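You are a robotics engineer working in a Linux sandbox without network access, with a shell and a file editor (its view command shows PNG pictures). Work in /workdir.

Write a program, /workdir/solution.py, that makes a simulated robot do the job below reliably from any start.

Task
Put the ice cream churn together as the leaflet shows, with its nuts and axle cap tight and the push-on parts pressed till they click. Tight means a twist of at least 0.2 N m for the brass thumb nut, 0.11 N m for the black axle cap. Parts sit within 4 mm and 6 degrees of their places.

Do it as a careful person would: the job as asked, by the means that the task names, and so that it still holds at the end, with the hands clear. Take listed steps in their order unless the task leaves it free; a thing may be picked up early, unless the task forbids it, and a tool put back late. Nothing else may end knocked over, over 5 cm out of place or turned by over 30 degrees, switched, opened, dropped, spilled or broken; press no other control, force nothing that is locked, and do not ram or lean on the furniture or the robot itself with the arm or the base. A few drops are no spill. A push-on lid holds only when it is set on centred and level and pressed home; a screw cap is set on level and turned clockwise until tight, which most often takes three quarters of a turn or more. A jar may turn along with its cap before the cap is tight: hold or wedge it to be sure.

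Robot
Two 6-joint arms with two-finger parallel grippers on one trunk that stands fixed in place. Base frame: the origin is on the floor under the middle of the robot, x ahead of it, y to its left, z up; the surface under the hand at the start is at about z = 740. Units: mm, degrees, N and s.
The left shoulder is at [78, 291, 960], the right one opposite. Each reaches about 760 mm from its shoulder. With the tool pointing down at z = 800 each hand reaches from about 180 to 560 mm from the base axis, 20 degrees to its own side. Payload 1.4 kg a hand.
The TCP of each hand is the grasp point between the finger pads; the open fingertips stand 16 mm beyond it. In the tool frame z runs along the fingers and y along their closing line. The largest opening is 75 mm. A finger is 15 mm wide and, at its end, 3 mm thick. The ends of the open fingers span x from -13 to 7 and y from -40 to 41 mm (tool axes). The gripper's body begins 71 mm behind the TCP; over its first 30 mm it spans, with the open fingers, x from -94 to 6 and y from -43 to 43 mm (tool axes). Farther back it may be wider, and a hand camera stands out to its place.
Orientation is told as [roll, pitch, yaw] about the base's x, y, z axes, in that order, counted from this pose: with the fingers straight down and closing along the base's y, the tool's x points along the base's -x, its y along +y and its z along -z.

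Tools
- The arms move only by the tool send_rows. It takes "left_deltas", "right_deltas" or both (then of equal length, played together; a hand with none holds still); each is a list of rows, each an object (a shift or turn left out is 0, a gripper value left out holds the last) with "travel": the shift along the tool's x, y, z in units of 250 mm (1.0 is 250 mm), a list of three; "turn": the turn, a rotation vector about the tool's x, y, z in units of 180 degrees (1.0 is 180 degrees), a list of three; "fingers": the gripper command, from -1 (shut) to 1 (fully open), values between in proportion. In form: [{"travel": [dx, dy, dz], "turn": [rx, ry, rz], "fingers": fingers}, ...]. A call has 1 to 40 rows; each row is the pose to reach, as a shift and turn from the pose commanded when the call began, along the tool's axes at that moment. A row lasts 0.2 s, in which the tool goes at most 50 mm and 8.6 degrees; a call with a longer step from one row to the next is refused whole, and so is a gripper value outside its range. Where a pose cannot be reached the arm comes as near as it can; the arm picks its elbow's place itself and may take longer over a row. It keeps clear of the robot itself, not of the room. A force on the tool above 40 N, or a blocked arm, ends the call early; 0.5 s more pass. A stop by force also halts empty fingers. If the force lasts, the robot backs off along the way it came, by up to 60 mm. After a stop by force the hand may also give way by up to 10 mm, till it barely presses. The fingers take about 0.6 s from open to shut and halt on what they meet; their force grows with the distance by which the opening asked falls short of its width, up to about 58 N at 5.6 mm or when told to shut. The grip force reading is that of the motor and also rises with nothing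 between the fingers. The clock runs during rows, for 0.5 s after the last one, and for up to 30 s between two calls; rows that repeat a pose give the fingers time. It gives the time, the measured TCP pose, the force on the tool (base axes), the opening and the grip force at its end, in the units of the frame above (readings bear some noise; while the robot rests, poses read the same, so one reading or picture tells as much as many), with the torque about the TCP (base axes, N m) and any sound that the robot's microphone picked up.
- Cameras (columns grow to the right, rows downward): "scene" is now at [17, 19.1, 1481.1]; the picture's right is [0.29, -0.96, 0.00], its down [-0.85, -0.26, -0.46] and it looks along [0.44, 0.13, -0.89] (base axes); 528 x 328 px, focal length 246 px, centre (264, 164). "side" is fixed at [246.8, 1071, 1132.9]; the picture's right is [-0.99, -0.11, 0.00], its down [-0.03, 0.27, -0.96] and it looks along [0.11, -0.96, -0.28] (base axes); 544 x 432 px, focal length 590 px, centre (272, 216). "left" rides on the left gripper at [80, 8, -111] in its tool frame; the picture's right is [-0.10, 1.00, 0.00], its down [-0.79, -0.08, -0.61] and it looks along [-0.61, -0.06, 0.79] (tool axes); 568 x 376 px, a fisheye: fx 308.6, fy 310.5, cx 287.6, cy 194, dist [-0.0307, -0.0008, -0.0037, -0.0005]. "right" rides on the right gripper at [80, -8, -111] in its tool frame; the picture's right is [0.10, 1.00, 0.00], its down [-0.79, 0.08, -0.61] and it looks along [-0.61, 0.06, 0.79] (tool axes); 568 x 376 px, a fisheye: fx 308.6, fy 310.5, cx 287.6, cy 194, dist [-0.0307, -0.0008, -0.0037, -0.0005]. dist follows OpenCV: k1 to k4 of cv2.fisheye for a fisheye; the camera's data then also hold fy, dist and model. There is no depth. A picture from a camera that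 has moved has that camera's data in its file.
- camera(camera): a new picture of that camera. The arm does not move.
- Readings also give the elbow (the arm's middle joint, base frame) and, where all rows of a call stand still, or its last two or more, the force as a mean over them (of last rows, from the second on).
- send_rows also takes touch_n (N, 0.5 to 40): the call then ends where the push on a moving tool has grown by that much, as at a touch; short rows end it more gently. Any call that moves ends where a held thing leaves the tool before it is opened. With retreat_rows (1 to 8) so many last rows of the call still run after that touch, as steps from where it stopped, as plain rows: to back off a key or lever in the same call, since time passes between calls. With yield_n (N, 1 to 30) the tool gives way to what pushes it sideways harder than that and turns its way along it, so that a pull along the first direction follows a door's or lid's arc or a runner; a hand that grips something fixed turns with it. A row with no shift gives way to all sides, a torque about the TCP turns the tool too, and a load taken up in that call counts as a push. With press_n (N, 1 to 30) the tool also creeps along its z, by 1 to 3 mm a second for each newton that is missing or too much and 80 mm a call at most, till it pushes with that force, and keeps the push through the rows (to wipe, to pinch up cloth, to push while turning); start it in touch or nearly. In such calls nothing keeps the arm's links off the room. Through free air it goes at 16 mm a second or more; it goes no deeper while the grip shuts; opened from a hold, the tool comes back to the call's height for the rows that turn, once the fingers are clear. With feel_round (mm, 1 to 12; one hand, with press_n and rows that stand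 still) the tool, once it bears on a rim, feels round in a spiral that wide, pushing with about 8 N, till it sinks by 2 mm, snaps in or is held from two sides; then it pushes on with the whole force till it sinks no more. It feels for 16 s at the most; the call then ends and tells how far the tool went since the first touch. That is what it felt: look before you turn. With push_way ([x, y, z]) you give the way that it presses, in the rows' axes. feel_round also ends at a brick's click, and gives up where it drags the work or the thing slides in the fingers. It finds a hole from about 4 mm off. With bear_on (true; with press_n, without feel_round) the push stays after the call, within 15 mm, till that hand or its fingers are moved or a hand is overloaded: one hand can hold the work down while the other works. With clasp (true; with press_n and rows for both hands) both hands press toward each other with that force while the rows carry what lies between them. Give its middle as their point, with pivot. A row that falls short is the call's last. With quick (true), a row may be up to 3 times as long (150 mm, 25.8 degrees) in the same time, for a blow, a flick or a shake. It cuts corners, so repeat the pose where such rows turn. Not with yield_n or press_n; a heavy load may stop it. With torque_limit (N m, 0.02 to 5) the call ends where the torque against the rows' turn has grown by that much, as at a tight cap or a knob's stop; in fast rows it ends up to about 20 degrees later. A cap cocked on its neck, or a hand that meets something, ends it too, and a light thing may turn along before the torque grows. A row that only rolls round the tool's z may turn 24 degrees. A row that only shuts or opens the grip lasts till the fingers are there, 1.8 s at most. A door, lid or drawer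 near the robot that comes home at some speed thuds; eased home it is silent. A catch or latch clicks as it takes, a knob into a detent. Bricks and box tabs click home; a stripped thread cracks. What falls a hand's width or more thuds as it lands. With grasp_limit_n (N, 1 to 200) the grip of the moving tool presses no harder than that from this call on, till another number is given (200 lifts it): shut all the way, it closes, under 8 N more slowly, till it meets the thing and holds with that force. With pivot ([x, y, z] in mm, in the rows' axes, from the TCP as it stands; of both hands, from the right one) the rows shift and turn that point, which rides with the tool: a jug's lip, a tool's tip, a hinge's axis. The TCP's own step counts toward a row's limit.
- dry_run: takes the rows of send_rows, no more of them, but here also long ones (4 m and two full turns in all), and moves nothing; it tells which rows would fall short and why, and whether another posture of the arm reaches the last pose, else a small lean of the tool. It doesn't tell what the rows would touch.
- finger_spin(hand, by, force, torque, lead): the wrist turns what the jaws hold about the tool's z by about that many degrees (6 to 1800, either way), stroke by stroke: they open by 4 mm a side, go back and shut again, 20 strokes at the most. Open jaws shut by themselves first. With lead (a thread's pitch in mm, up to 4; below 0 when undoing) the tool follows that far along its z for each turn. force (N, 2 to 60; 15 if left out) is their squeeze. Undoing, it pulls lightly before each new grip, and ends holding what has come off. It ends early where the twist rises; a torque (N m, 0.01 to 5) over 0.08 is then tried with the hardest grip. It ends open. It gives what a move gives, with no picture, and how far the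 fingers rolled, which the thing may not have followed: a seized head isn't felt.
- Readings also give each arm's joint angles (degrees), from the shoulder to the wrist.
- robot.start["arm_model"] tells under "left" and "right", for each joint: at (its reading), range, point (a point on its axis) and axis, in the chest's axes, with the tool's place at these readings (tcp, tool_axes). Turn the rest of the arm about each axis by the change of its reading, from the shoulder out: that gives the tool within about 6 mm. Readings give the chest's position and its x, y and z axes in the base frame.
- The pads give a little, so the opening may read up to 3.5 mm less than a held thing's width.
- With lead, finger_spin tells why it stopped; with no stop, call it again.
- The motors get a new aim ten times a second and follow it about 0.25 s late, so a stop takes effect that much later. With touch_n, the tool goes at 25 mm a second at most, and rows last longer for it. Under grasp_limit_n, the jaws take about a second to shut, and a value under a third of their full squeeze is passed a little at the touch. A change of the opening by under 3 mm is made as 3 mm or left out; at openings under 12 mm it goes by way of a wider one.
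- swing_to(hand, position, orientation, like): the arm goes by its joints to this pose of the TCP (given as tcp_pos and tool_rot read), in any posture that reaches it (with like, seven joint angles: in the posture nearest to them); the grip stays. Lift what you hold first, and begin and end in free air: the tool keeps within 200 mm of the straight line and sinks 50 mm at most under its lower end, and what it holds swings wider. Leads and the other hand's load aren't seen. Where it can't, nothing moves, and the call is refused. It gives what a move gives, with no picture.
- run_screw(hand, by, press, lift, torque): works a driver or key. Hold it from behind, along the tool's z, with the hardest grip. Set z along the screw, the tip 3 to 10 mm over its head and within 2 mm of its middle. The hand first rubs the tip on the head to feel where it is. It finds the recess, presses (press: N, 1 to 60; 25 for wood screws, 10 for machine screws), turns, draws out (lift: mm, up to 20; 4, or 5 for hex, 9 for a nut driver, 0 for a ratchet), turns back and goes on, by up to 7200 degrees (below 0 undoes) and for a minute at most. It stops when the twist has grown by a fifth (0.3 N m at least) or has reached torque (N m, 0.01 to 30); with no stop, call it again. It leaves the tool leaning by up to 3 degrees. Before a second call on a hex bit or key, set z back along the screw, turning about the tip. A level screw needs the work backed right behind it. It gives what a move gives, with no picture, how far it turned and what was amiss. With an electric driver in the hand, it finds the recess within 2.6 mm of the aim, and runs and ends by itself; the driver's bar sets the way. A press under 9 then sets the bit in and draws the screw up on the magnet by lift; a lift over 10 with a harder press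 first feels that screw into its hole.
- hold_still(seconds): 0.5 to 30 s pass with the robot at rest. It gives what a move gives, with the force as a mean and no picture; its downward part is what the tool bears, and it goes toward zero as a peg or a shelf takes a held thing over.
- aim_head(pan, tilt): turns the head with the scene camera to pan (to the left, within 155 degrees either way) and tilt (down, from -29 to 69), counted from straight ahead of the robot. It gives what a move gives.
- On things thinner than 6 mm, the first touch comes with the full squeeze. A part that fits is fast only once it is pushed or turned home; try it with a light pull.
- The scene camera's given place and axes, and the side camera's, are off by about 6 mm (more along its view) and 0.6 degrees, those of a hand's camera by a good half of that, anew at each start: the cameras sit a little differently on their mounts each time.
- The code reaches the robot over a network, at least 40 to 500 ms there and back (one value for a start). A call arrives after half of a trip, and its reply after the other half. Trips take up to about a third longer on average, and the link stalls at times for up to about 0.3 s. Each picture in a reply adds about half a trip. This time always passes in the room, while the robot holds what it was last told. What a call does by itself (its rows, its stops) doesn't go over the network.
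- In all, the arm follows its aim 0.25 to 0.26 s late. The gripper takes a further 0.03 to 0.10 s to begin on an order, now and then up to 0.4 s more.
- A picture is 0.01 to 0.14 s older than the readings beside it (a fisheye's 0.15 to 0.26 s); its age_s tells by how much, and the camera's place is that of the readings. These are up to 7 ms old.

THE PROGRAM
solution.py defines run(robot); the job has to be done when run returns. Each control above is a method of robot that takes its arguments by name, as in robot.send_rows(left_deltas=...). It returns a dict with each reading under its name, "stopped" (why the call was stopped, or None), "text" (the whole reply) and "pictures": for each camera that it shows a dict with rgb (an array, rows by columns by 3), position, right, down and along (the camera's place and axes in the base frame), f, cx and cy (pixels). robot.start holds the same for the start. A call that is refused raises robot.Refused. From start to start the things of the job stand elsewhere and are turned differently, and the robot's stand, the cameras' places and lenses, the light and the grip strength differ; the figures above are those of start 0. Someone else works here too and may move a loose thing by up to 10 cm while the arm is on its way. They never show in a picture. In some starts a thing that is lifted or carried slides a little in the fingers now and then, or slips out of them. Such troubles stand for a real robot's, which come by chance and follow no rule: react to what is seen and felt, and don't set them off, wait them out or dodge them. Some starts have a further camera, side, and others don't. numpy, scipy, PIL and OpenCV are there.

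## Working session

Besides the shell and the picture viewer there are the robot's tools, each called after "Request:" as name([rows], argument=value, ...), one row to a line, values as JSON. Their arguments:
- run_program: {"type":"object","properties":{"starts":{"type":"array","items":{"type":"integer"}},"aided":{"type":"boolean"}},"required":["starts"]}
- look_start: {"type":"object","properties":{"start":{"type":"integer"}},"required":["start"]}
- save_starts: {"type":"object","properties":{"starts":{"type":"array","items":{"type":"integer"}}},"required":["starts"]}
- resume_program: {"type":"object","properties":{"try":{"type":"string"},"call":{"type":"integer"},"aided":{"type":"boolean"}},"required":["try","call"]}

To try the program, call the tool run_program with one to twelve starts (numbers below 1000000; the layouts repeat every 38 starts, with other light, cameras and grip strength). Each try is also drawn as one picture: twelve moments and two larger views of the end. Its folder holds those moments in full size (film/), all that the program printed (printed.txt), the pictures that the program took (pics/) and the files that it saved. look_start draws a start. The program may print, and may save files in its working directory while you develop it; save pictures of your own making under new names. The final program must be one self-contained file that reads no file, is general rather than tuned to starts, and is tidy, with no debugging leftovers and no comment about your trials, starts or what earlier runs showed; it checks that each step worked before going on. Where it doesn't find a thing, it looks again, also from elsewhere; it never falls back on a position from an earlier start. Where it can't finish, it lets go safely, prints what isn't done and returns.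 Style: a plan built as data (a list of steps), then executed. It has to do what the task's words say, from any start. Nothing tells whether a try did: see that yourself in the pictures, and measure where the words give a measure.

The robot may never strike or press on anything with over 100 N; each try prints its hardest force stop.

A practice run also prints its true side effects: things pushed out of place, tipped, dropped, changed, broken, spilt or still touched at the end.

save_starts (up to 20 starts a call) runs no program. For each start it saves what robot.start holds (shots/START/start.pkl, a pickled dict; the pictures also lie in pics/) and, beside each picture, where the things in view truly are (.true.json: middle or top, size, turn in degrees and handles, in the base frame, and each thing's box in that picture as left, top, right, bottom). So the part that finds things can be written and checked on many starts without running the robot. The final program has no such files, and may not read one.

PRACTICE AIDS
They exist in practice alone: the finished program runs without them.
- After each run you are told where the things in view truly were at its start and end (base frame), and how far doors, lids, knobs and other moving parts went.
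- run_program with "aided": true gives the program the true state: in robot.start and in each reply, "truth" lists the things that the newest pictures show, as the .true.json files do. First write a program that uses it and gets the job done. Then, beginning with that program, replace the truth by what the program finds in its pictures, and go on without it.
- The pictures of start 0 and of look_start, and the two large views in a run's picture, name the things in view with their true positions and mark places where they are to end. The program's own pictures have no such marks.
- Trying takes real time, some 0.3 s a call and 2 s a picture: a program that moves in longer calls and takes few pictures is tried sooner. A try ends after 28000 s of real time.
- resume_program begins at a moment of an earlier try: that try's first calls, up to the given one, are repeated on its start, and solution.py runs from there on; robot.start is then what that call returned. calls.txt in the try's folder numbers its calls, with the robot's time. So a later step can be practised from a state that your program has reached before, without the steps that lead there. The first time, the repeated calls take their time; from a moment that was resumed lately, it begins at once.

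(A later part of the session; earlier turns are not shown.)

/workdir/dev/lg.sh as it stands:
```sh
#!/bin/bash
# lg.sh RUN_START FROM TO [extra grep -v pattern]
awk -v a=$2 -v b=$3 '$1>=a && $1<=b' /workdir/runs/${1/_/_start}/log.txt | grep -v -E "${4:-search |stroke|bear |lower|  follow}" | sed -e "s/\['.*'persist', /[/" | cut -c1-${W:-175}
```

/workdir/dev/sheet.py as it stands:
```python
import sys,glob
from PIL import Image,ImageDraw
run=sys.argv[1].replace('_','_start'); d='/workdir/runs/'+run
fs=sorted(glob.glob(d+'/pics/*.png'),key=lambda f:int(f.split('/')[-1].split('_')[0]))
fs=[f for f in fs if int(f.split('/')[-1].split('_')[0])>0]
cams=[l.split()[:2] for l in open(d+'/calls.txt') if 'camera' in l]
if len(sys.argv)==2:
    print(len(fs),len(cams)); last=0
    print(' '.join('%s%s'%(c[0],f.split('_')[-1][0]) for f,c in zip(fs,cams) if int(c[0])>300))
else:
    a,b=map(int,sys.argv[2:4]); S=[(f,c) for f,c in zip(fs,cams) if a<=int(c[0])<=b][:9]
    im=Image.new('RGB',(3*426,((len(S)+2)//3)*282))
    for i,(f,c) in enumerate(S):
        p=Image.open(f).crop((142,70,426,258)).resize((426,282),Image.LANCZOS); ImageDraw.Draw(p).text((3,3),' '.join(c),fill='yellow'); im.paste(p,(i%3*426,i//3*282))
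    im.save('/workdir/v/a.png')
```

Request:
run_program(starts=[260,261,262,263,264,265,266,267,268,269,270,271], aided=true)

```text
start 260: the program ran to its end; ended at 1922 s after 1016 calls; force stops 0; side effects: none; picture: runs/055_start260/film.png
truly, at the start (base frame, mm): wooden churn pail middle [437.0, 184.0, 815.0], turned -69.0 degrees; cream can middle [562.0, 537.0, 798.0], turned -82.0 degrees; white dasher middle [579.0, 418.0, 817.0], turned -82.0 degrees; can lid middle [473.0, 464.0, 759.0], turned -82.0 degrees; green gear bridge middle [363.0, 530.0, 779.0], turned 95.0 degrees; large yellow gear middle [492.0, -159.0, 762.0], turned -170.0 degrees; brass thumb nut middle [493.0, -218.0, 755.0], turned -9.0 degrees; brass thumb nut middle [291.0, -48.0, 755.0], turned -123.0 degrees; small orange gear middle [344.0, -246.0, 753.0], turned -137.0 degrees; clear gear cover middle [418.0, -159.0, 757.0], turned -77.0 degrees; green crank middle [475.0, -66.0, 760.0], turned 13.0 degrees; black axle cap middle [309.0, -93.0, 756.0], turned 137.0 degrees; red crank grip middle [644.0, -36.0, 751.0], turned 35.0 degrees; grey can board middle [481.0, 466.0, 747.0], turned -82.0 degrees; blue gear board middle [433.0, -124.0, 745.0], turned -77.0 degrees
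truly, at the end (base frame, mm): wooden churn pail middle [333.0, 99.0, 815.0], turned -118.0 degrees; cream can middle [332.0, 100.0, 800.0], turned -111.0 degrees; white dasher middle [332.0, 99.0, 823.0], turned -133.0 degrees; can lid middle [331.0, 99.0, 855.0], turned 176.0 degrees; green gear bridge middle [332.0, 99.0, 895.0], turned 62.0 degrees; large yellow gear middle [349.0, 131.0, 896.0], turned -142.0 degrees; brass thumb nut middle [375.0, 178.0, 885.0], turned 85.0 degrees; brass thumb nut middle [291.0, 19.0, 885.0], turned -155.0 degrees; small orange gear middle [332.0, 99.0, 887.0], turned 88.0 degrees; clear gear cover middle [342.0, 119.0, 888.0], turned 62.0 degrees; green crank middle [374.0, 117.0, 910.0], turned 61.0 degrees; black axle cap middle [349.0, 131.0, 919.0], turned 175.0 degrees; red crank grip middle [402.0, 102.0, 927.0], turned -3.0 degrees; grey can board middle [481.0, 466.0, 747.0], turned -82.0 degrees
The churn is put together.

start 261: the program ran to its end; ended at 2321 s after 1091 calls; force stops 0; side effects: none; picture: runs/055_start261/film.png
truly, at the start (base frame, mm): wooden churn pail middle [462.0, 107.0, 815.0], turned 12.0 degrees; cream can middle [528.0, 527.0, 798.0], turned -83.0 degrees; white dasher middle [543.0, 408.0, 817.0], turned -83.0 degrees; can lid middle [438.0, 455.0, 759.0], turned -83.0 degrees; green gear bridge middle [294.0, 369.0, 774.0], turned 114.0 degrees; large yellow gear middle [420.0, -107.0, 762.0], turned -90.0 degrees; brass thumb nut middle [364.0, -73.0, 755.0], turned -142.0 degrees; brass thumb nut middle [344.0, -305.0, 750.0], turned -134.0 degrees; small orange gear middle [317.0, -183.0, 753.0], turned -79.0 degrees; clear gear cover middle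 [428.0, -233.0, 757.0], turned 173.0 degrees; green crank middle [500.0, -128.0, 760.0], turned 0.0 degrees; black axle cap middle [500.0, -235.0, 756.0], turned -90.0 degrees; red crank grip middle [560.0, -262.0, 760.0], turned 52.0 degrees; blue gear board middle [445.0, -175.0, 745.0], turned -90.0 degrees
truly, at the end (base frame, mm): wooden churn pail middle [327.0, 73.0, 815.0], turned 9.0 degrees; cream can middle [328.0, 73.0, 800.0], turned -140.0 degrees; white dasher middle [327.0, 74.0, 823.0], turned -127.0 degrees; can lid middle [327.0, 74.0, 855.0], turned -142.0 degrees; green gear bridge middle [326.0, 74.0, 895.0], turned 9.0 degrees; large yellow gear middle [362.0, 80.0, 896.0], turned 90.0 degrees; brass thumb nut middle [416.0, 87.0, 885.0], turned 67.0 degrees; brass thumb nut middle [239.0, 58.0, 885.0], turned 39.0 degrees; small orange gear middle [327.0, 74.0, 887.0], turned 106.0 degrees; clear gear cover middle [348.0, 77.0, 888.0], turned 9.0 degrees; green crank middle [366.0, 51.0, 910.0], turned 9.0 degrees; black axle cap middle [362.0, 80.0, 919.0], turned -70.0 degrees; red crank grip middle [371.0, 19.0, 927.0], turned -70.0 degrees; grey can board middle [446.0, 456.0, 747.0], turned -83.0 degrees; blue gear board middle [445.0, -175.0, 746.0], turned -90.0 degrees
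The churn is put together.

start 262: the program ran to its end; ended at 2110 s after 1058 calls; force stops 0; side effects: none; picture: runs/055_start262/film.png
truly, at the start (base frame, mm): wooden churn pail middle [569.0, -9.0, 815.0], turned -116.0 degrees; cream can middle [637.0, 351.0, 798.0], turned -104.0 degrees; white dasher middle [614.0, 211.0, 818.0], turned -136.0 degrees; can lid middle [527.0, 316.0, 759.0], turned -104.0 degrees; green gear bridge middle [388.0, 289.0, 778.0], turned -94.0 degrees; large yellow gear middle [424.0, -231.0, 762.0], turned 32.0 degrees; brass thumb nut middle [343.0, -200.0, 755.0], turned 147.0 degrees; brass thumb nut middle [531.0, -382.0, 755.0], turned 97.0 degrees; small orange gear middle [385.0, -385.0, 753.0], turned -63.0 degrees; clear gear cover middle [456.0, -326.0, 757.0], turned -83.0 degrees; green crank middle [363.0, -291.0, 760.0], turned 8.0 degrees; black axle cap middle [521.0, -334.0, 756.0], turned -83.0 degrees; red crank grip middle [734.0, -247.0, 751.0], turned -114.0 degrees; grey can board middle [535.0, 314.0, 747.0], turned -104.0 degrees; blue gear board middle [474.0, -292.0, 745.0], turned -83.0 degrees
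truly, at the end (base frame, mm): wooden churn pail middle [380.0, -1.0, 815.0], turned -118.0 degrees; cream can middle [379.0, -1.0, 800.0], turned -136.0 degrees; white dasher middle [379.0, -2.0, 823.0], turned -178.0 degrees; can lid middle [379.0, -1.0, 855.0], turned -147.0 degrees; green gear bridge middle [380.0, -1.0, 895.0], turned 62.0 degrees; large yellow gear middle [397.0, 31.0, 896.0], turned 23.0 degrees; brass thumb nut middle [422.0, 78.0, 885.0], turned 85.0 degrees; brass thumb nut middle [337.0, -81.0, 885.0], turned 148.0 degrees; small orange gear middle [379.0, -2.0, 887.0], turned -127.0 degrees; clear gear cover middle [390.0, 18.0, 888.0], turned 61.0 degrees; green crank middle [422.0, 17.0, 910.0], turned 61.0 degrees; black axle cap middle [397.0, 30.0, 919.0], turned -42.0 degrees; red crank grip middle [450.0, 1.0, 927.0], turned -87.0 degrees; blue gear board middle [474.0, -292.0, 745.0], turned -83.0 degrees
small gear: the small gear has moved
The churn is put together.

start 263: the program ran to its end; ended at 2051 s after 1042 calls; force stops 0; side effects: none; picture: runs/055_start263/film.png
truly, at the start (base frame, mm): wooden churn pail middle [515.0, 25.0, 815.0], turned 130.0 degrees; cream can middle [655.0, 342.0, 790.0], turned 34.0 degrees; white dasher middle [530.0, 299.0, 817.0], turned -87.0 degrees; can lid middle [468.0, 429.0, 759.0], turned 120.0 degrees; green gear bridge middle [337.0, 348.0, 780.0], turned -87.0 degrees; large yellow gear middle [437.0, -206.0, 762.0], turned -96.0 degrees; brass thumb nut middle [346.0, -179.0, 755.0], turned 134.0 degrees; brass thumb nut middle [326.0, -334.0, 755.0], turned -18.0 degrees; small orange gear middle [352.0, -384.0, 753.0], turned 116.0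 degrees; clear gear cover middle [420.0, -315.0, 757.0], turned -90.0 degrees; green crank middle [496.0, -238.0, 760.0], turned 0.0 degrees; black axle cap middle [560.0, -383.0, 756.0], turned -70.0 degrees; red crank grip middle [531.0, -300.0, 760.0], turned -20.0 degrees; blue gear board middle [442.0, -284.0, 745.0], turned -90.0 degrees; grey can board middle [437.0, 354.0, 747.0], turned -87.0 degrees
truly, at the end (base frame, mm): wooden churn pail middle [371.0, -5.0, 815.0], turned 129.0 degrees; cream can middle [370.0, -5.0, 800.0], turned 10.0 degrees; white dasher middle [371.0, -5.0, 823.0], turned -142.0 degrees; can lid middle [370.0, -5.0, 855.0], turned 23.0 degrees; green gear bridge middle [371.0, -4.0, 895.0], turned -52.0 degrees; large yellow gear middle [393.0, -32.0, 896.0], turned -95.0 degrees; brass thumb nut middle [427.0, -75.0, 885.0], turned 6.0 degrees; brass thumb nut middle [315.0, 65.0, 885.0], turned 137.0 degrees; small orange gear middle [371.0, -5.0, 887.0], turned 137.0 degrees; clear gear cover middle [384.0, -21.0, 888.0], turned -52.0 degrees; green crank middle [371.0, -50.0, 910.0], turned -52.0 degrees; black axle cap middle [393.0, -32.0, 919.0], turned 26.0 degrees; red crank grip middle [345.0, -70.0, 927.0], turned -155.0 degrees; grey can board middle [437.0, 354.0, 747.0], turned -87.0 degrees; blue gear board middle [442.0, -284.0, 745.0], turned -90.0 degrees
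The churn is put together.

start 264: the program ran to its end; ended at 2475 s after 1194 calls; force stops 0; side effects: none; picture: runs/055_start264/film.png
truly, at the start (base frame, mm): wooden churn pail middle [586.0, 109.0, 815.0], turned 117.0 degrees; cream can middle [599.0, 491.0, 799.0], turned 92.0 degrees; white dasher middle [577.0, 396.0, 817.0], turned -94.0 degrees; can lid middle [484.0, 464.0, 759.0], turned -94.0 degrees; green gear bridge middle [393.0, 471.0, 780.0], turned -94.0 degrees; large yellow gear middle [457.0, -126.0, 762.0], turned -94.0 degrees; brass thumb nut middle [411.0, -82.0, 755.0], turned -179.0 degrees; brass thumb nut middle [359.0, -194.0, 755.0], turned -118.0 degrees; small orange gear middle [353.0, -93.0, 753.0], turned 108.0 degrees; clear gear cover middle [452.0, -225.0, 757.0], turned -94.0 degrees; green crank middle [535.0, -153.0, 760.0], turned -4.0 degrees; black axle cap middle [529.0, -301.0, 756.0], turned 32.0 degrees; red crank grip middle [691.0, -173.0, 751.0], turned 26.0 degrees; blue gear board middle [477.0, -195.0, 745.0], turned -94.0 degrees; grey can board middle [493.0, 463.0, 747.0], turned -94.0 degrees
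truly, at the end (base frame, mm): wooden churn pail middle [391.0, 67.0, 815.0], turned 52.0 degrees; cream can middle [390.0, 67.0, 800.0], turned 61.0 degrees; white dasher middle [390.0, 67.0, 823.0], turned -141.0 degrees; can lid middle [390.0, 66.0, 855.0], turned -163.0 degrees; green gear bridge middle [391.0, 68.0, 895.0], turned -127.0 degrees; large yellow gear middle [369.0, 40.0, 896.0], turned 124.0 degrees; brass thumb nut middle [446.0, 138.0, 885.0], turned 32.0 degrees; brass thumb nut middle [336.0, -4.0, 885.0], turned 55.0 degrees; small orange gear middle [390.0, 67.0, 887.0], turned -40.0 degrees; clear gear cover middle [378.0, 51.0, 887.0], turned -128.0 degrees; green crank middle [395.0, 53.0, 910.0], turned 118.0 degrees; black axle cap middle [369.0, 40.0, 919.0], turned -74.0 degrees; red crank grip middle [423.0, 68.0, 927.0], turned 71.0 degrees; grey can board middle [493.0, 463.0, 747.0], turned -94.0 degrees
small gear: the fingers did not get to the small gear
small gear: the fingers did not get to the small gear
grip: the fingers missed the grip
grip: the fingers missed the grip
grip: the fingers missed the grip
grip: the fingers missed the grip
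grip: the fingers missed the grip
grip: the fingers missed the grip
Stopped: the grip could not be fitted. Not done: grip.

start 265: the program ran to its end; ended at 2348 s after 1176 calls; force stops 0; side effects: none; picture: runs/055_start265/film.png
truly, at the start (base frame, mm): wooden churn pail middle [484.0, 172.0, 815.0], turned -24.0 degrees; cream can middle [626.0, 523.0, 798.0], turned -87.0 degrees; white dasher middle [650.0, 413.0, 818.0], turned -103.0 degrees; can lid middle [531.0, 458.0, 759.0], turned -87.0 degrees; green gear bridge middle [439.0, 452.0, 780.0], turned -87.0 degrees; large yellow gear middle [470.0, -57.0, 762.0], turned -90.0 degrees; brass thumb nut middle [388.0, -29.0, 755.0], turned -84.0 degrees; brass thumb nut middle [334.0, -56.0, 750.0], turned -83.0 degrees; small orange gear middle [374.0, -117.0, 753.0], turned -92.0 degrees; clear gear cover middle [475.0, -174.0, 757.0], turned 90.0 degrees; green crank middle [550.0, -78.0, 760.0], turned 0.0 degrees; black axle cap middle [383.0, -228.0, 756.0], turned -65.0 degrees; red crank grip middle [694.0, -65.0, 752.0], turned 75.0 degrees; grey can board middle [539.0, 458.0, 747.0], turned -87.0 degrees; blue gear board middle [495.0, -125.0, 745.0], turned -90.0 degrees
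truly, at the end (base frame, mm): wooden churn pail middle [382.0, 123.0, 815.0], turned 34.0 degrees; cream can middle [383.0, 124.0, 800.0], turned -83.0 degrees; white dasher middle [383.0, 125.0, 823.0], turned 168.0 degrees; can lid middle [382.0, 124.0, 855.0], turned 29.0 degrees; green gear bridge middle [382.0, 123.0, 895.0], turned -146.0 degrees; large yellow gear middle [352.0, 103.0, 896.0], turned -69.0 degrees; brass thumb nut middle [308.0, 73.0, 885.0], turned -64.0 degrees; brass thumb nut middle [457.0, 173.0, 885.0], turned -11.0 degrees; small orange gear middle [383.0, 125.0, 887.0], turned 127.0 degrees; clear gear cover middle [364.0, 111.0, 888.0], turned -147.0 degrees; green crank middle [336.0, 127.0, 910.0], turned -147.0 degrees; black axle cap middle [352.0, 103.0, 919.0], turned 11.0 degrees; red crank grip middle [319.0, 154.0, 927.0], turned 5.0 degrees; grey can board middle [539.0, 458.0, 747.0], turned -87.0 degrees
grip: the right arm was stopped: stopped in row 4 (right hand): the held thing left the tool; the commanded pose is now the measured one
grip: the fingers did not get to the grip
The churn is put together.

start 266: the program ran to its end; ended at 2177 s after 1125 calls; force stops 0; side effects: none; picture: runs/055_start266/film.png
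truly, at the start (base frame, mm): wooden churn pail middle [435.0, 212.0, 815.0], turned 180.0 degrees; cream can middle [454.0, 529.0, 798.0], turned -80.0 degrees; white dasher middle [475.0, 411.0, 817.0], turned -80.0 degrees; can lid middle [368.0, 453.0, 759.0], turned -80.0 degrees; green gear bridge middle [236.0, 437.0, 775.0], turned -81.0 degrees; large yellow gear middle [225.0, -57.0, 762.0], turned -121.0 degrees; brass thumb nut middle [210.0, -155.0, 755.0], turned -61.0 degrees; brass thumb nut middle [261.0, -256.0, 750.0], turned -64.0 degrees; small orange gear middle [453.0, -222.0, 753.0], turned 144.0 degrees; clear gear cover middle [312.0, -157.0, 757.0], turned 85.0 degrees; green crank middle [392.0, -75.0, 760.0], turned 2.0 degrees; black axle cap middle [395.0, -182.0, 756.0], turned -88.0 degrees; red crank grip middle [594.0, -170.0, 752.0], turned -159.0 degrees; blue gear board middle [338.0, -123.0, 745.0], turned -88.0 degrees; grey can board middle [376.0, 454.0, 747.0], turned -80.0 degrees; churn leaflet middle [707.0, 176.0, 873.0], turned -79.0 degrees
truly, at the end (base frame, mm): wooden churn pail middle [305.0, 98.0, 815.0], turned 178.0 degrees; cream can middle [306.0, 98.0, 800.0], turned 172.0 degrees; white dasher middle [306.0, 97.0, 823.0], turned -137.0 degrees; can lid middle [306.0, 98.0, 855.0], turned -152.0 degrees; green gear bridge middle [305.0, 99.0, 895.0], turned -2.0 degrees; large yellow gear middle [342.0, 98.0, 896.0], turned -36.0 degrees; brass thumb nut middle [215.0, 101.0, 885.0], turned 132.0 degrees; brass thumb nut middle [395.0, 95.0, 885.0], turned 130.0 degrees; small orange gear middle [306.0, 97.0, 887.0], turned 26.0 degrees; clear gear cover middle [327.0, 98.0, 888.0], turned -2.0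 degrees; green crank middle [341.0, 69.0, 910.0], turned -1.0 degrees; black axle cap middle [341.0, 98.0, 919.0], turned -102.0 degrees; red crank grip middle [341.0, 37.0, 927.0], turned -179.0 degrees; grey can board middle [376.0, 454.0, 747.0], turned -80.0 degrees; blue gear board middle [338.0, -123.0, 745.0], turned -88.0 degrees
The churn is put together.

start 267: the program ran to its end; ended at 2005 s after 1044 calls; force stops 0; side effects: none; picture: runs/055_start267/film.png
truly, at the start (base frame, mm): wooden churn pail middle [404.0, 84.0, 815.0], turned 110.0 degrees; cream can middle [601.0, 352.0, 794.0], turned 167.0 degrees; white dasher middle [483.0, 308.0, 817.0], turned -102.0 degrees; can lid middle [399.0, 387.0, 759.0], turned -102.0 degrees; green gear bridge middle [313.0, 439.0, 780.0], turned 83.0 degrees; large yellow gear middle [316.0, -224.0, 762.0], turned 75.0 degrees; brass thumb nut middle [440.0, -424.0, 750.0], turned -77.0 degrees; brass thumb nut middle [263.0, -232.0, 755.0], turned 5.0 degrees; small orange gear middle [282.0, -363.0, 753.0], turned -6.0 degrees; clear gear cover middle [382.0, -312.0, 757.0], turned 105.0 degrees; green crank middle [457.0, -245.0, 760.0], turned 4.0 degrees; black axle cap middle [309.0, -306.0, 756.0], turned -41.0 degrees; red crank grip middle [494.0, -335.0, 760.0], turned 84.0 degrees; grey can board middle [407.0, 385.0, 747.0], turned -102.0 degrees; blue gear board middle [406.0, -296.0, 745.0], turned -86.0 degrees
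truly, at the end (base frame, mm): wooden churn pail middle [367.0, 57.0, 815.0], turned 110.0 degrees; cream can middle [365.0, 57.0, 800.0], turned 155.0 degrees; white dasher middle [365.0, 59.0, 823.0], turned -141.0 degrees; can lid middle [365.0, 58.0, 855.0], turned 157.0 degrees; green gear bridge middle [367.0, 58.0, 895.0], turned -70.0 degrees; large yellow gear middle [379.0, 24.0, 896.0], turned 28.0 degrees; brass thumb nut middle [397.0, -28.0, 885.0], turned 4.0 degrees; brass thumb nut middle [336.0, 142.0, 885.0], turned 147.0 degrees; small orange gear middle [365.0, 59.0, 887.0], turned 163.0 degrees; clear gear cover middle [374.0, 38.0, 888.0], turned -70.0 degrees; green crank middle [352.0, 14.0, 910.0], turned -70.0 degrees; black axle cap middle [379.0, 24.0, 919.0], turned 58.0 degrees; red crank grip middle [322.0, 3.0, 927.0], turned 164.0 degrees; grey can board middle [407.0, 385.0, 747.0], turned -102.0 degrees; blue gear board middle [406.0, -296.0, 745.0], turned -86.0 degrees
The churn is put together.

start 268: the program ran to its end; ended at 2254 s after 1050 calls; force stops 0; side effects: none; picture: runs/055_start268/film.png
truly, at the start (base frame, mm): wooden churn pail middle [449.0, 106.0, 815.0], turned -16.0 degrees; cream can middle [545.0, 486.0, 798.0], turned -85.0 degrees; white dasher middle [610.0, 276.0, 809.0], turned -115.0 degrees; can lid middle [442.0, 477.0, 759.0], turned 3.0 degrees; green gear bridge middle [361.0, 411.0, 780.0], turned -85.0 degrees; large yellow gear middle [420.0, -107.0, 762.0], turned -90.0 degrees; brass thumb nut middle [313.0, -104.0, 755.0], turned 140.0 degrees; brass thumb nut middle [419.0, -44.0, 750.0], turned 21.0 degrees; small orange gear middle [328.0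, -278.0, 753.0], turned -111.0 degrees; clear gear cover middle [423.0, -206.0, 757.0], turned -90.0 degrees; green crank middle [500.0, -128.0, 760.0], turned 0.0 degrees; black axle cap middle [349.0, -229.0, 756.0], turned -85.0 degrees; red crank grip middle [511.0, -231.0, 760.0], turned -108.0 degrees; grey can board middle [461.0, 419.0, 747.0], turned -85.0 degrees; blue gear board middle [445.0, -175.0, 745.0], turned -90.0 degrees
truly, at the end (base frame, mm): wooden churn pail middle [339.0, 69.0, 815.0], turned -21.0 degrees; cream can middle [338.0, 69.0, 800.0], turned -150.0 degrees; white dasher middle [338.0, 68.0, 823.0], turned -128.0 degrees; can lid middle [337.0, 68.0, 855.0], turned -83.0 degrees; green gear bridge middle [340.0, 69.0, 895.0], turned 159.0 degrees; large yellow gear middle [307.0, 82.0, 896.0], turned 128.0 degrees; brass thumb nut middle [255.0, 101.0, 885.0], turned -7.0 degrees; brass thumb nut middle [423.0, 37.0, 885.0], turned 27.0 degrees; small orange gear middle [338.0, 68.0, 887.0], turned 132.0 degrees; clear gear cover middle [320.0, 77.0, 888.0], turned 159.0 degrees; green crank middle [316.0, 109.0, 910.0], turned 160.0 degrees; black axle cap middle [307.0, 82.0, 919.0], turned 12.0 degrees; red crank grip middle [327.0, 139.0, 927.0], turned 49.0 degrees; grey can board middle [461.0, 419.0, 747.0], turned -85.0 degrees; blue gear board middle [445.0, -175.0, 745.0], turned -90.0 degrees
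The churn is put together.

start 269: the program ran to its end; ended at 1803 s after 968 calls; force stops 0; side effects: none; picture: runs/055_start269/film.png
truly, at the start (base frame, mm): wooden churn pail middle [520.0, 18.0, 815.0], turned 21.0 degrees; cream can middle [522.0, 391.0, 798.0], turned -90.0 degrees; white dasher middle [683.0, 308.0, 809.0], turned 73.0 degrees; can lid middle [406.0, 286.0, 759.0], turned 93.0 degrees; green gear bridge middle [289.0, 232.0, 776.0], turned -81.0 degrees; large yellow gear middle [379.0, -186.0, 762.0], turned -33.0 degrees; brass thumb nut middle [285.0, -306.0, 750.0], turned -108.0 degrees; brass thumb nut middle [456.0, -176.0, 755.0], turned -76.0 degrees; small orange gear middle [324.0, -244.0, 753.0], turned 10.0 degrees; clear gear cover middle [423.0, -306.0, 757.0], turned -90.0 degrees; green crank middle [500.0, -261.0, 760.0], turned -12.0 degrees; black axle cap middle [504.0, -351.0, 756.0], turned -109.0 degrees; red crank grip middle [527.0, -139.0, 756.0], turned 61.0 degrees; grey can board middle [431.0, 331.0, 747.0], turned -90.0 degrees; blue gear board middle [445.0, -275.0, 745.0], turned -90.0 degrees
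truly, at the end (base frame, mm): wooden churn pail middle [396.0, -6.0, 815.0], turned 20.0 degrees; cream can middle [395.0, -6.0, 800.0], turned -157.0 degrees; white dasher middle [394.0, -7.0, 823.0], turned 64.0 degrees; can lid middle [394.0, -6.0, 855.0], turned 84.0 degrees; green gear bridge middle [395.0, -6.0, 895.0], turned -159.0 degrees; large yellow gear middle [361.0, -18.0, 896.0], turned -45.0 degrees; brass thumb nut middle [311.0, -38.0, 885.0], turned 37.0 degrees; brass thumb nut middle [480.0, 25.0, 885.0], turned -129.0 degrees; small orange gear middle [394.0, -7.0, 887.0], turned -30.0 degrees; clear gear cover middle [375.0, -14.0, 888.0], turned -160.0 degrees; green crank middle [350.0, 9.0, 910.0], turned -158.0 degrees; black axle cap middle [361.0, -18.0, 919.0], turned 96.0 degrees; red crank grip middle [338.0, 38.0, 927.0], turned 133.0 degrees; grey can board middle [431.0, 331.0, 747.0], turned -90.0 degrees; blue gear board middle [445.0, -275.0, 745.0], turned -90.0 degrees
The churn is put together.

start 270: the program ran to its end; ended at 3154 s after 1592 calls; force stops 0; side effects: churn grip on the floor; picture: runs/055_start270/film.png
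truly, at the start (base frame, mm): wooden churn pail middle [525.0, 164.0, 815.0], turned -7.0 degrees; cream can middle [624.0, 487.0, 798.0], turned -92.0 degrees; white dasher middle [778.0, 451.0, 809.0], turned 123.0 degrees; can lid middle [569.0, 359.0, 759.0], turned -9.0 degrees; green gear bridge middle [434.0, 473.0, 777.0], turned 174.0 degrees; large yellow gear middle [526.0, -39.0, 762.0], turned 103.0 degrees; brass thumb nut middle [455.0, -188.0, 755.0], turned 172.0 degrees; brass thumb nut middle [458.0, -38.0, 755.0], turned 131.0 degrees; small orange gear middle [438.0, -250.0, 753.0], turned 85.0 degrees; clear gear cover middle [530.0, -161.0, 757.0], turned -77.0 degrees; green crank middle [587.0, -68.0, 760.0], turned 13.0 degrees; black axle cap middle [447.0, -92.0, 756.0], turned -124.0 degrees; red crank grip middle [647.0, -10.0, 759.0], turned -45.0 degrees; grey can board middle [532.0, 430.0, 747.0], turned -92.0 degrees
truly, at the end (base frame, mm): wooden churn pail middle [399.0, 124.0, 815.0], turned 46.0 degrees; cream can middle [398.0, 126.0, 800.0], turned -178.0 degrees; white dasher middle [397.0, 125.0, 823.0], turned 109.0 degrees; can lid middle [397.0, 126.0, 855.0], turned 172.0 degrees; green gear bridge middle [398.0, 125.0, 895.0], turned -134.0 degrees; large yellow gear middle [373.0, 99.0, 896.0], turned 39.0 degrees; brass thumb nut middle [337.0, 59.0, 885.0], turned 175.0 degrees; brass thumb nut middle [461.0, 190.0, 885.0], turned 95.0 degrees; small orange gear middle [397.0, 125.0, 887.0], turned 165.0 degrees; clear gear cover middle [383.0, 109.0, 888.0], turned -134.0 degrees; green crank middle [351.0, 117.0, 910.0], turned -130.0 degrees; black axle cap middle [373.0, 99.0, 919.0], turned -160.0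 degrees; red crank grip middle [161.0, 914.0, 12.0], turned -177.0 degrees; grey can board middle [532.0, 430.0, 747.0], turned -92.0 degrees
grip: the grip does not go on
grip: the grip is nowhere to be seen
grip: the grip is nowhere to be seen
grip: the grip is nowhere to be seen
grip: the grip is nowhere to be seen
grip: the grip is nowhere to be seen
Stopped: the grip could not be fitted. Not done: grip.

start 271: the program ran to its end; ended at 2013 s after 1115 calls; force stops 0; side effects: none; picture: runs/055_start271/film.png
truly, at the start (base frame, mm): wooden churn pail middle [401.0, 103.0, 815.0], turned -115.0 degrees; cream can middle [466.0, 512.0, 798.0], turned -81.0 degrees; white dasher middle [558.0, 309.0, 809.0], turned -52.0 degrees; can lid middle [379.0, 438.0, 759.0], turned -81.0 degrees; green gear bridge middle [279.0, 376.0, 779.0], turned -78.0 degrees; large yellow gear middle [277.0, -248.0, 762.0], turned 67.0 degrees; brass thumb nut middle [243.0, -150.0, 755.0], turned -151.0 degrees; brass thumb nut middle [293.0, -168.0, 755.0], turned 169.0 degrees; small orange gear middle [415.0, -244.0, 753.0], turned 49.0 degrees; clear gear cover middle [354.0, -239.0, 757.0], turned -92.0 degrees; green crank middle [434.0, -164.0, 760.0], turned -2.0 degrees; black axle cap middle [431.0, -298.0, 756.0], turned 80.0 degrees; red crank grip middle [584.0, -57.0, 751.0], turned 73.0 degrees; blue gear board middle [377.0, -209.0, 745.0], turned -92.0 degrees; grey can board middle [386.0, 439.0, 747.0], turned -81.0 degrees
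truly, at the end (base frame, mm): wooden churn pail middle [353.0, 53.0, 815.0], turned -117.0 degrees; cream can middle [353.0, 52.0, 800.0], turned -134.0 degrees; white dasher middle [351.0, 52.0, 823.0], turned -88.0 degrees; can lid middle [352.0, 52.0, 855.0], turned -126.0 degrees; green gear bridge middle [353.0, 52.0, 895.0], turned 63.0 degrees; large yellow gear middle [370.0, 84.0, 896.0], turned -104.0 degrees; brass thumb nut middle [313.0, -28.0, 885.0], turned -83.0 degrees; brass thumb nut middle [394.0, 133.0, 885.0], turned -169.0 degrees; small orange gear middle [351.0, 52.0, 887.0], turned -90.0 degrees; clear gear cover middle [364.0, 72.0, 888.0], turned 63.0 degrees; green crank middle [396.0, 71.0, 910.0], turned 62.0 degrees; black axle cap middle [370.0, 84.0, 919.0], turned 164.0 degrees; red crank grip middle [424.0, 56.0, 927.0], turned -80.0 degrees; grey can board middle [386.0, 439.0, 747.0], turned -81.0 degrees; blue gear board middle [377.0, -209.0, 745.0], turned -92.0 degrees
The churn is put together.
```

```bash
cd /workdir && cp src_old6/final_054.py solution.py; n=$(grep "== 11 grip" runs/055_start264/log.txt | head -1 | awk '{print $1}'); W=190 dev/lg.sh 055_264 $n $((n+90)) "search " | head -60; echo; n=$(grep "== 11 grip" runs/055_start270/log.txt | head -1 | awk '{print $1}'); W=170 dev/lg.sh 055_270 $n $((n+220)) "search " | head -80
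```

```text
 981  2023  churn 0.29 pail (389.3 69.4 814.8 y55 t0.1 m0.55) T(391 69 815 y54 t0) cap (368.3 41.5 918.8 y-125 t0.0 m0.37) T(370 41 919 y-72 t0)
 981  2023 == 11 grip cpu 73
 981  2023  plan right cost 7.2 hold (0, 0, 20) tilt 50 direct
 989  2040  inspect grip (690.6 -173.7 752.1 y23 t89.2 m0.46) T(691 -173 751 y26 t89)
 989  2040  plan right cost 7.2 hold (0, 0, 19) tilt 90 relay [ 375.02 -136.5   759.99]
 996  2069  hold grip (690.4 -173.4 752.4 y23 t89.1 m0.46) T(692 -175 752 y25 t89) lock 0.48 off [-1.01  0.03 -0.78] 37.8
 998  2072  picked [-1.3 -0.2 -1.   0.5 -0.  -0.6] far 1.1 m 0.26
1002  2080    bear 1.5 [ 374.7 -137.5  761.3] [0.2, 0.4, 5.6] 37.8
1002  2080  release grip (374.6 -156.0 761.4 y-0 t89.8 m0.43) T(376 -155 760 y-1 t90)
1005  2085  plan right cost 5.8 hold (0, 0, 20) tilt 45 direct
1013  2100  inspect grip (376.5 -154.7 760.2 y0 t88.2 m0.42) T(378 -154 760 y0 t88)
1013  2100  plan right cost 5.7 hold (0, 0, 20) tilt 45 direct
1020  2116  hold grip (376.6 -154.5 760.3 y-0 t88.1 m0.44) T(378 -154 759 y1 t88) lock 0.45 off [ 0.43 -0.18  0.65] 21.9
1022  2118  picked [-0.1  0.   0.3 -0.3  0.2 -0.6] far 0.0 m 0.31
1022  2118 == fit grip cpu 87
1025  2126  approach grip (416.6 81.7 952.2 y70 t0.7 m0.47) T(418 82 953 y83 t0) drift [ 0.3 -0.3  0.3  0.   0.   0.1] q [ 63.  52.  51.  73. 134. -99.]
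1026  2128   lower 9.0 [1.3 0.7 5.4 0.1]
1031  2138     follow [-0.  -0.1  0.   0.7 -0.8  1.3] m 0.51
1031  2138   poke aim [ 0.  -0.2  0. ] got [ -1.4   2.5 -13.6  -0.4] tilt 2.3 m 0.51/0.59 T(414 81 929 y83 t1)
1032  2140    bear 4 [411.4  82.2 908. ] [1.1, 1.3, 4.9] 21.9
1033  2143    bear 7 [412.7  80.1 906.6] [-0.2, -0.1, 7.6] 21.9
1034  2145       said ['heard: snap']
1034  2145    bear 10 [412.4  80.6 904.7] [-0.1, 1.7, 10.6] 21.9
1036  2147     follow [ 0.1  0.1  0.  -0.6  1.3 -1.1] m 0.47
1036  2147  swing [-74.2 -59.4 -14.9] T(415 82 927 y84 t2) T(391 61 910 y132 t2) T(391 69 815 y54 t0)
1050  2168  swing [-73.3 -31.1  -3.5] T(397 59 938 y83 t8) T(375 41 916 y129 t8) T(383 61 822 y54 t8)
1050  2168  release grip (395.9 57.1 937.7 y71 t6.1 m0.47) T(397 59 938 y83 t8)
1060  2186  churn 0.39 pail (389.6 66.2 815.4 y53 t0.1 m0.58) T(391 67 815 y52 t0) grip (399.7 58.8 929.1 y71 t0.0 m0.14) T(420 73 927 y76 t1)
1060  2186  crank check [-73.3 -35.3 -12.8] T(420 73 927 y76 t1) T(393 56 910 y123 t1) T(391 67 815 y52 t0)

 989  1989  churn 0.43 pail (398.3 124.9 815.6 y-134 t0.3 m0.50) T(399 124 815 y46 t0) cap (373.2 99.0 919.8 y-134 t0.0 m0.41) T(373 99 919 y-160 t0)
 989  1989 == 11 grip cpu 75
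 989  1989  plan right cost 5.7 hold (0, 0, 20) tilt 35 direct
 996  2006  inspect grip (647.8 -11.1 760.2 y-43 t88.6 m0.46) T(647 -11 759 y-45 t88)
 996  2006  plan right cost 6.7 hold (0, 0, 20) tilt 40 direct
1003  2020  hold grip (647.7 -10.9 760.2 y-43 t88.7 m0.45) T(647 -11 759 y-45 t88) lock 0.27 off [-0.14  0.61  1.59] 21.8
1005  2022  picked [ 0.3 -0.   1.9  0.1 -0.6  0.2] far 2.8 m 0.40
1005  2022 == fit grip cpu 76
1008  2030     follow [4.  0.2 4.4 0.2 2.4 0.2] m 0.44
1008  2030  approach grip (320.9 138.0 952.8 y-169 t2.1 m0.44) T(319 140 954 y-154 t20) drift [ 0.8  1.5  1.6 -0.1  0.2  0. ] q [ 42.  39.  70.  61.  51. 105.]
1009  2033   lower 9.0 [3.8 1.  7.1 0.6]
1017  2051     follow [ 0.8 -0.1 -2.   0.1 -3.2  0.1] m 0.42
1017  2051   poke aim [-0.  -0.1  0. ] got [-0.8  0.1  1.6 -0. ] tilt 3.2 m 0.42/0.44 T(321 136 943 y-154 t18)
1028  2076     follow [ 0.2  0.1  0.2 -0.6  1.5 -0.9] m 0.36
1028  2076   poke aim [ 0.3 -0.2 -0.3] got [ 0.4 -3.9  1.4  0.3] tilt 2.9 m 0.36/0.48 T(322 138 943 y-154 t22)
1038  2097     follow [-0.5 -0.1  0.6  0.7 -1.2  1. ] m 0.51
1038  2097   poke aim [ 0.2 -1.7 -1.4] got [  9.1   3.7 -13.1  -0.8] tilt 3.3 m 0.51/0.47 T(312 139 929 y-155 t20)
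1049  2124     follow [-1.   0.1  3.  -0.1  2.9 -0.2] m 0.51
1049  2124   poke aim [0.  0.5 0.6] got [-1.2 -1.9 -2.3  0.4] tilt 4.3 m 0.51/0.50 T(324 134 943 y-154 t22)
1059  2147     follow [ 0.5  0.  -1.  -0.3 -1.  -0.5] m 0.45
1059  2147   poke aim [ 0.2 -0.4 -0.3] got [ 2.5  0.2 -1.3  0.2] tilt 0.8 m 0.45/0.45 T(318 137 943 y-155 t18)
1069  2166     follow [ 0.9 -0.1 -1.8  0.1 -1.1  0.2] m 0.47
1069  2166   poke aim [ 0.3 -1.9 -1.4] got [-0.3 -1.3  0.8 -1.4] tilt 2.1 m 0.47/0.46 T(322 137 943 y-156 t18)
1080  2187     follow [ 0.7 -0.1 -1.4  0.7 -1.5  1. ] m 0.44
1080  2187   poke aim [ 0.7 -2.1 -1.9] got [-2.2 -2.1  2.  -2.3] tilt 1.3 m 0.44/0.49 T(324 137 943 y-157 t20)
1091  2210     follow [ 0.4 -0.  -0.5 -0.6  1.3 -0.9] m 0.45
1091  2210   poke aim [-0.5 -3.6 -2.9] got [  1.   -6.  -11.5  -2.5] tilt 2.2 m 0.45/0.48 T(324 141 929 y-157 t22)
1103  2239     follow [-0.4 -0.1  1.1  0.6 -0.1  0.9] m 0.43
1103  2239   poke aim [-0.6  3.9  4.3] got [-2.5  2.6  1.4  3.8] tilt 1.9 m 0.43/0.50 T(322 132 943 y-151 t21)
1114  2263     follow [-0.4  0.2  1.6 -0.6  2.6 -1. ] m 0.55
1114  2263   poke aim [-0.5  3.1  3.5] got [ 3.2 -0.1 -0.1  3.9] tilt 4.0 m 0.55/0.50 T(319 136 943 y-151 t21)
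1125  2288     follow [ 0.7 -0.1 -1.6 -0.1 -2.  -0.2] m 0.52
1125  2288   poke aim [-0.4  1.3  1.7] got [-0.9  0.7  1.5  1.5] tilt 0.9 m 0.52/0.48 T(321 135 943 y-154 t18)
1136  2312     follow [-1.1  0.   2.8  0.3  2.   0.4] m 0.53
1136  2312   poke aim [-0.2 -0.6 -0.1] got [ 0.8 -3.3 -1.1 -0.2] tilt 3.4 m 0.53/0.52 T(323 137 943 y-155 t20)
1146  2333     follow [ 1.6 -0.1 -3.1 -0.4 -1.2 -0.6] m 0.50
1146  2333   poke aim [-0.4 -1.9 -1.4] got [-1.  -2.2  2.1 -1.3] tilt 1.1 m 0.50/0.46 T(323 137 943 y-156 t17)
1157  2356   poke aim [ 0.1 -3.1 -2.5] got [-0.3 -3.7  2.5 -2.3] tilt 1.1 m 0.42/0.54 T(324 139 943 y-157 t19)
1157  2356 !! trouble the grip does not go on ['carry_out', 'run', 'entries']
1157  2356  recover
1160  2364       said ['heard: thud', 'stopped in row 6 (right hand): the held thing left the tool; the commanded pose is now the measured one']
1161  2365       said ['heard: thud, thud, thud, thud']
1162  2366 !! trouble the right arm was stopped: stopped in row 6 (right hand): the held thing left the tool; the commanded pose is now the measured one ['set_aside', 'pu
1169  2380    bear 1.5 [454.3 -65.3 738.5] [-1.9, 0.5, 5.0] 0.0
1169  2380  release grip (454.2 -65.2 757.0 y180 t0.4 m0.42) T(161 914 12 y-177 t88)
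1180  2401  churn 0.45 pail (398.0 123.6 816.0 y-134 t0.3 m0.54) T(399 124 815 y46 t0)
1180  2401 == 11 grip cpu 83
1180  2401  plan left cost 2.8 hold (0, 0, 20) tilt 5 direct
1200  2439  inspect grip (454.4 -65.0 757.8 y180 t0.4 m0.42) T(161 914 12 y-177 t88)
1200  2439  survey again
```

```bash
cd /workdir && n=$(grep "== fit crank" runs/055_start264/log.txt | head -1 | awk '{print $1}'); W=190 dev/lg.sh 055_264 $n 981 "search |bear|follow|lower" | head -50; cat dev/t87.py; sed -n 160,174p src/k_handle.py; grep -n "^def likely_moves" -A22 src/*.py | cut -d- -f3-
```

```text
 822  1693  picked [-1.1 -0.  -1.5  0.4 -1.1  0.2] far -1.2 m 0.30
 822  1693 == fit crank cpu 66
 826  1706  approach crank (345.4 57.7 942.2 y145 t1.6 m0.42) T(347 58 941 y-125 t1) drift [-2.  -1.  -0.8  0.   0.  -0.2] q [  58.   39.   67.   74.  111. -100.]
 835  1726   poke aim [-0.  -0.2  0. ] got [ 0.5 -0.5 -8.8 -0.1] tilt 1.5 m 0.44/0.52 T(346 58 912 y-126 t1)
 839  1735       said ['heard: snap']
 839  1735  release crank (344.0 55.7 910.1 y145 t1.0 m0.44) T(346 58 911 y-125 t0)
 849  1752  churn 0.44 pail (389.9 68.1 815.3 y55 t0.1 m0.57) T(391 69 815 y54 t0) crank (345.5 56.0 911.5 y145 t0.1 m0.56) T(346 58 911 y-125 t0)
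 849  1752 == 10 cap cpu 68
 849  1752  plan right cost 2.8 hold (0, 0, 8) tilt 15 direct
 856  1768  inspect cap (528.8 -301.2 757.5 y9 t1.2 m0.64) T(529 -300 756 y31 t0)
 856  1768  plan right cost 2.8 hold (0, 0, 8) tilt 15 direct
 862  1779  hold cap (528.8 -301.2 757.4 y9 t1.2 m0.64) T(528 -300 756 y32 t0) lock 0.49 off [-0.12  0.64  1.26] 22.5
 864  1781  picked [-0.6 -0.   1.   0.1 -0.3  0. ] far 0.1 m 0.32
 864  1781 == fit cap cpu 69
 868  1794  approach cap (368.2 38.0 936.4 y-95 t1.1 m0.40) T(369 40 935 y-72 t0) drift [-1.6 -0.4 -0.2  0.  -0.  -0.2] q [  57.   39.   64.   77.  105. -103.]
 878  1815   poke aim [5.8 1.5 0. ] got [ 6.1  3.5  0.  -0.1] tilt 0.9 m 0.44/0.48 T(369 34 928 y-72 t2)
 888  1837   poke aim [-0. -0. -0.] got [-0.2 -0.2 -5.1 -0.1] tilt 0.9 m 0.34/0.48 T(370 41 923 y-71 t0)
 888  1837  release cap (369.3 39.9 923.4 y-95 t0.9 m0.34) T(370 41 923 y-71 t0)
 891  1843  screw left 61 5.0
 902  1873   stroke 180 False 22.8 6 T(370 41 922 y110 t0) T(391 69 815 y54 t0)
 909  1887   stroke 360 False 22.8 7 T(370 41 922 y-66 t0) T(391 69 815 y54 t0)
 916  1901   stroke 540 False 22.8 2 T(370 41 921 y115 t0) T(391 69 815 y54 t0)
 923  1916   stroke 720 False 22.8 8 T(370 41 921 y-64 t0) T(391 69 815 y54 t0)
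 930  1930   stroke 900 False 22.8 4 T(370 41 920 y117 t0) T(391 69 815 y54 t0)
 941  1955   stroke 1080 False 22.8 10 T(370 41 920 y-62 t0) T(391 69 815 y54 t0)
 948  1969   stroke 1260 False 22.8 5 T(370 41 919 y118 t0) T(391 69 815 y54 t0)
 960  1991   stroke 1440 False 22.5 4 9 7 4 11 21 T(370 41 919 y-60 t0) T(391 69 815 y54 t0)
 971  2007   stroke 1458 True 22.8 20 16 27 24 46 56 T(370 41 919 y-72 t0) T(391 69 815 y54 t0)
 971  2007  release None
 981  2023  churn 0.29 pail (389.3 69.4 814.8 y55 t0.1 m0.55) T(391 69 815 y54 t0) cap (368.3 41.5 918.8 y-125 t0.0 m0.37) T(370 41 919 y-72 t0)
 981  2023 == 11 grip cpu 73
 981  2023  plan right cost 7.2 hold (0, 0, 20) tilt 50 direct
from fv import *
import core
def setup(run,name):
    a=A(); a.name=name; a.side=SIDES[name]; a.swing=0; a.opening=75
    s=a.side; right,down=np.array([-.1*s,1,0]),np.array([-.79,-.08*s,-.61]); u,_,v=np.linalg.svd(np.transpose([right,down,np.cross(right,down)]))
    a.given=pose([80,8*s,-111],u@v); a.calibration=Calibration(a.side,a.given); return a
def view(run,a,n,opening):
    p=picture(run,n); u,_,v=np.linalg.svd(np.transpose([p['right'],p['down'],p['along']]))
    a.q=joints_for(a.side,pose(p['position'],u@v)@inv(a.given)); a.opening=opening; return View(a,p)
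def share2(view,thing):
    pixels=view.project(apply(thing.seen_from(view),thing.shape.core)); seen=sample(view.clear,pixels)
    return (seen*tinted(sample(view.smooth,pixels),TINTS[thing.kind])).sum()/(seen.sum()+1)
if __name__=='__main__':
  for run,name,ns in ('048_220','left',[803,806,816,827,834,845,854,865,876,884,891]),('053_241','right',[788,791,801,810,821]):
    a=setup(run,name); calibrate_mount(a,[view(run,a,n,74.6) for n,f in sorted(pics(run).items()) if name in f][:13])
    v=view(run,a,ns[0],23.2); tool=v.tool
    t=Thing('cap',inv(tool)@pose(apply(tool,PAD)-8.5*UP)); t.holder=a; t.hold=HOLDS['cap'][0]; t.expect(t.pose,IN_HAND,inv(t.pose)@pose(PAD)); room=A(); room.things=[t]
    t.farther=np.clip(fit_in_hand(room,t,v)[0],-3.5,3.5); t.pose=pose(-t.farther*t.ray)@t.pose; t.expect(t.pose,IN_HAND,t.frame); print(run,t.middle,t.farther,t.match)
    for n in ns[1:]:
        v=view(run,a,n,23.2); s=share2(v,t); follow(room,t,v); print(n,t.middle.round(1),round(t.match,2),round(s,3),round(share2(v,t),3))
    thing.expect(thing.pose, IN_HAND, thing.frame)
    lift(room, arm)


def follow(room, thing, view):
    """Measures a held part again, since it may have slid in the fingers. A small shift that shows
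    only in its size is not to be trusted."""
    if not thing.hold.met(view.opening):
        raise Trouble(f"the {thing.kind} has slipped")
    along, across = fit_in_hand(room, thing, view)
    if across < 1.2 and abs(along) < 3.5:
        thing.pose = pose(-along * thing.ray) @ thing.pose


def release(room, arm):
src/f_find.py:90:def likely_moves(view, things, others, spread, frame=np.eye(4)):
    """Small moves of the things before the camera that lay their edges on the picture's. They are drawn
    with a spread in a frame that is given in the camera's; the first one leaves all as it is."""
    edges, best, rng = edges_in_sight(view, things, others, 160), np.zeros((1, 6)), np.random.default_rng(2)
    for size in (1, 0.5, 0.25, 0.12):
        tries = (best[:, None] + size * rng.normal(0, spread, (len(best), 600 // len(best), 6))).reshape(-1, 6)
        hits, count = agreement(view, np.float32(frame @ twist(tries) @ inv(frame)), *edges)
        best = tries[np.argsort(0.002 * norm(tries / spread) ** 2 - hits / (count + 20))[:6]]
    return frame @ twist([0 * best[0], best[0]]) @ inv(frame)


def respin(views, things, others, span):
    """Turns things about the first one's axis, within a span, till their edges lie best on those in the views."""
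    pivot = origin(things[0].pose)
    spins = pose(pivot) @ rz(wrap(np.arange(0, span), span)) @ pose(-pivot)
    hits = sum(agreement(view, inv(view.camera) @ spins @ thing.pose, *thing.visible(view, others))[0]
               for view, thing in itertools.product(views, things))
    for thing in things:
        thing.pose = spins[hits.argmax()] @ thing.pose


def lock_on(view, things, others):
    """Finds where a view was truly taken, from things whose places are known. Returns how well they match."""
```

```bash
cd /workdir && python3 dev/sheet.py 055_270 1003 1030 | tail -3
```

```text
(no output)
```

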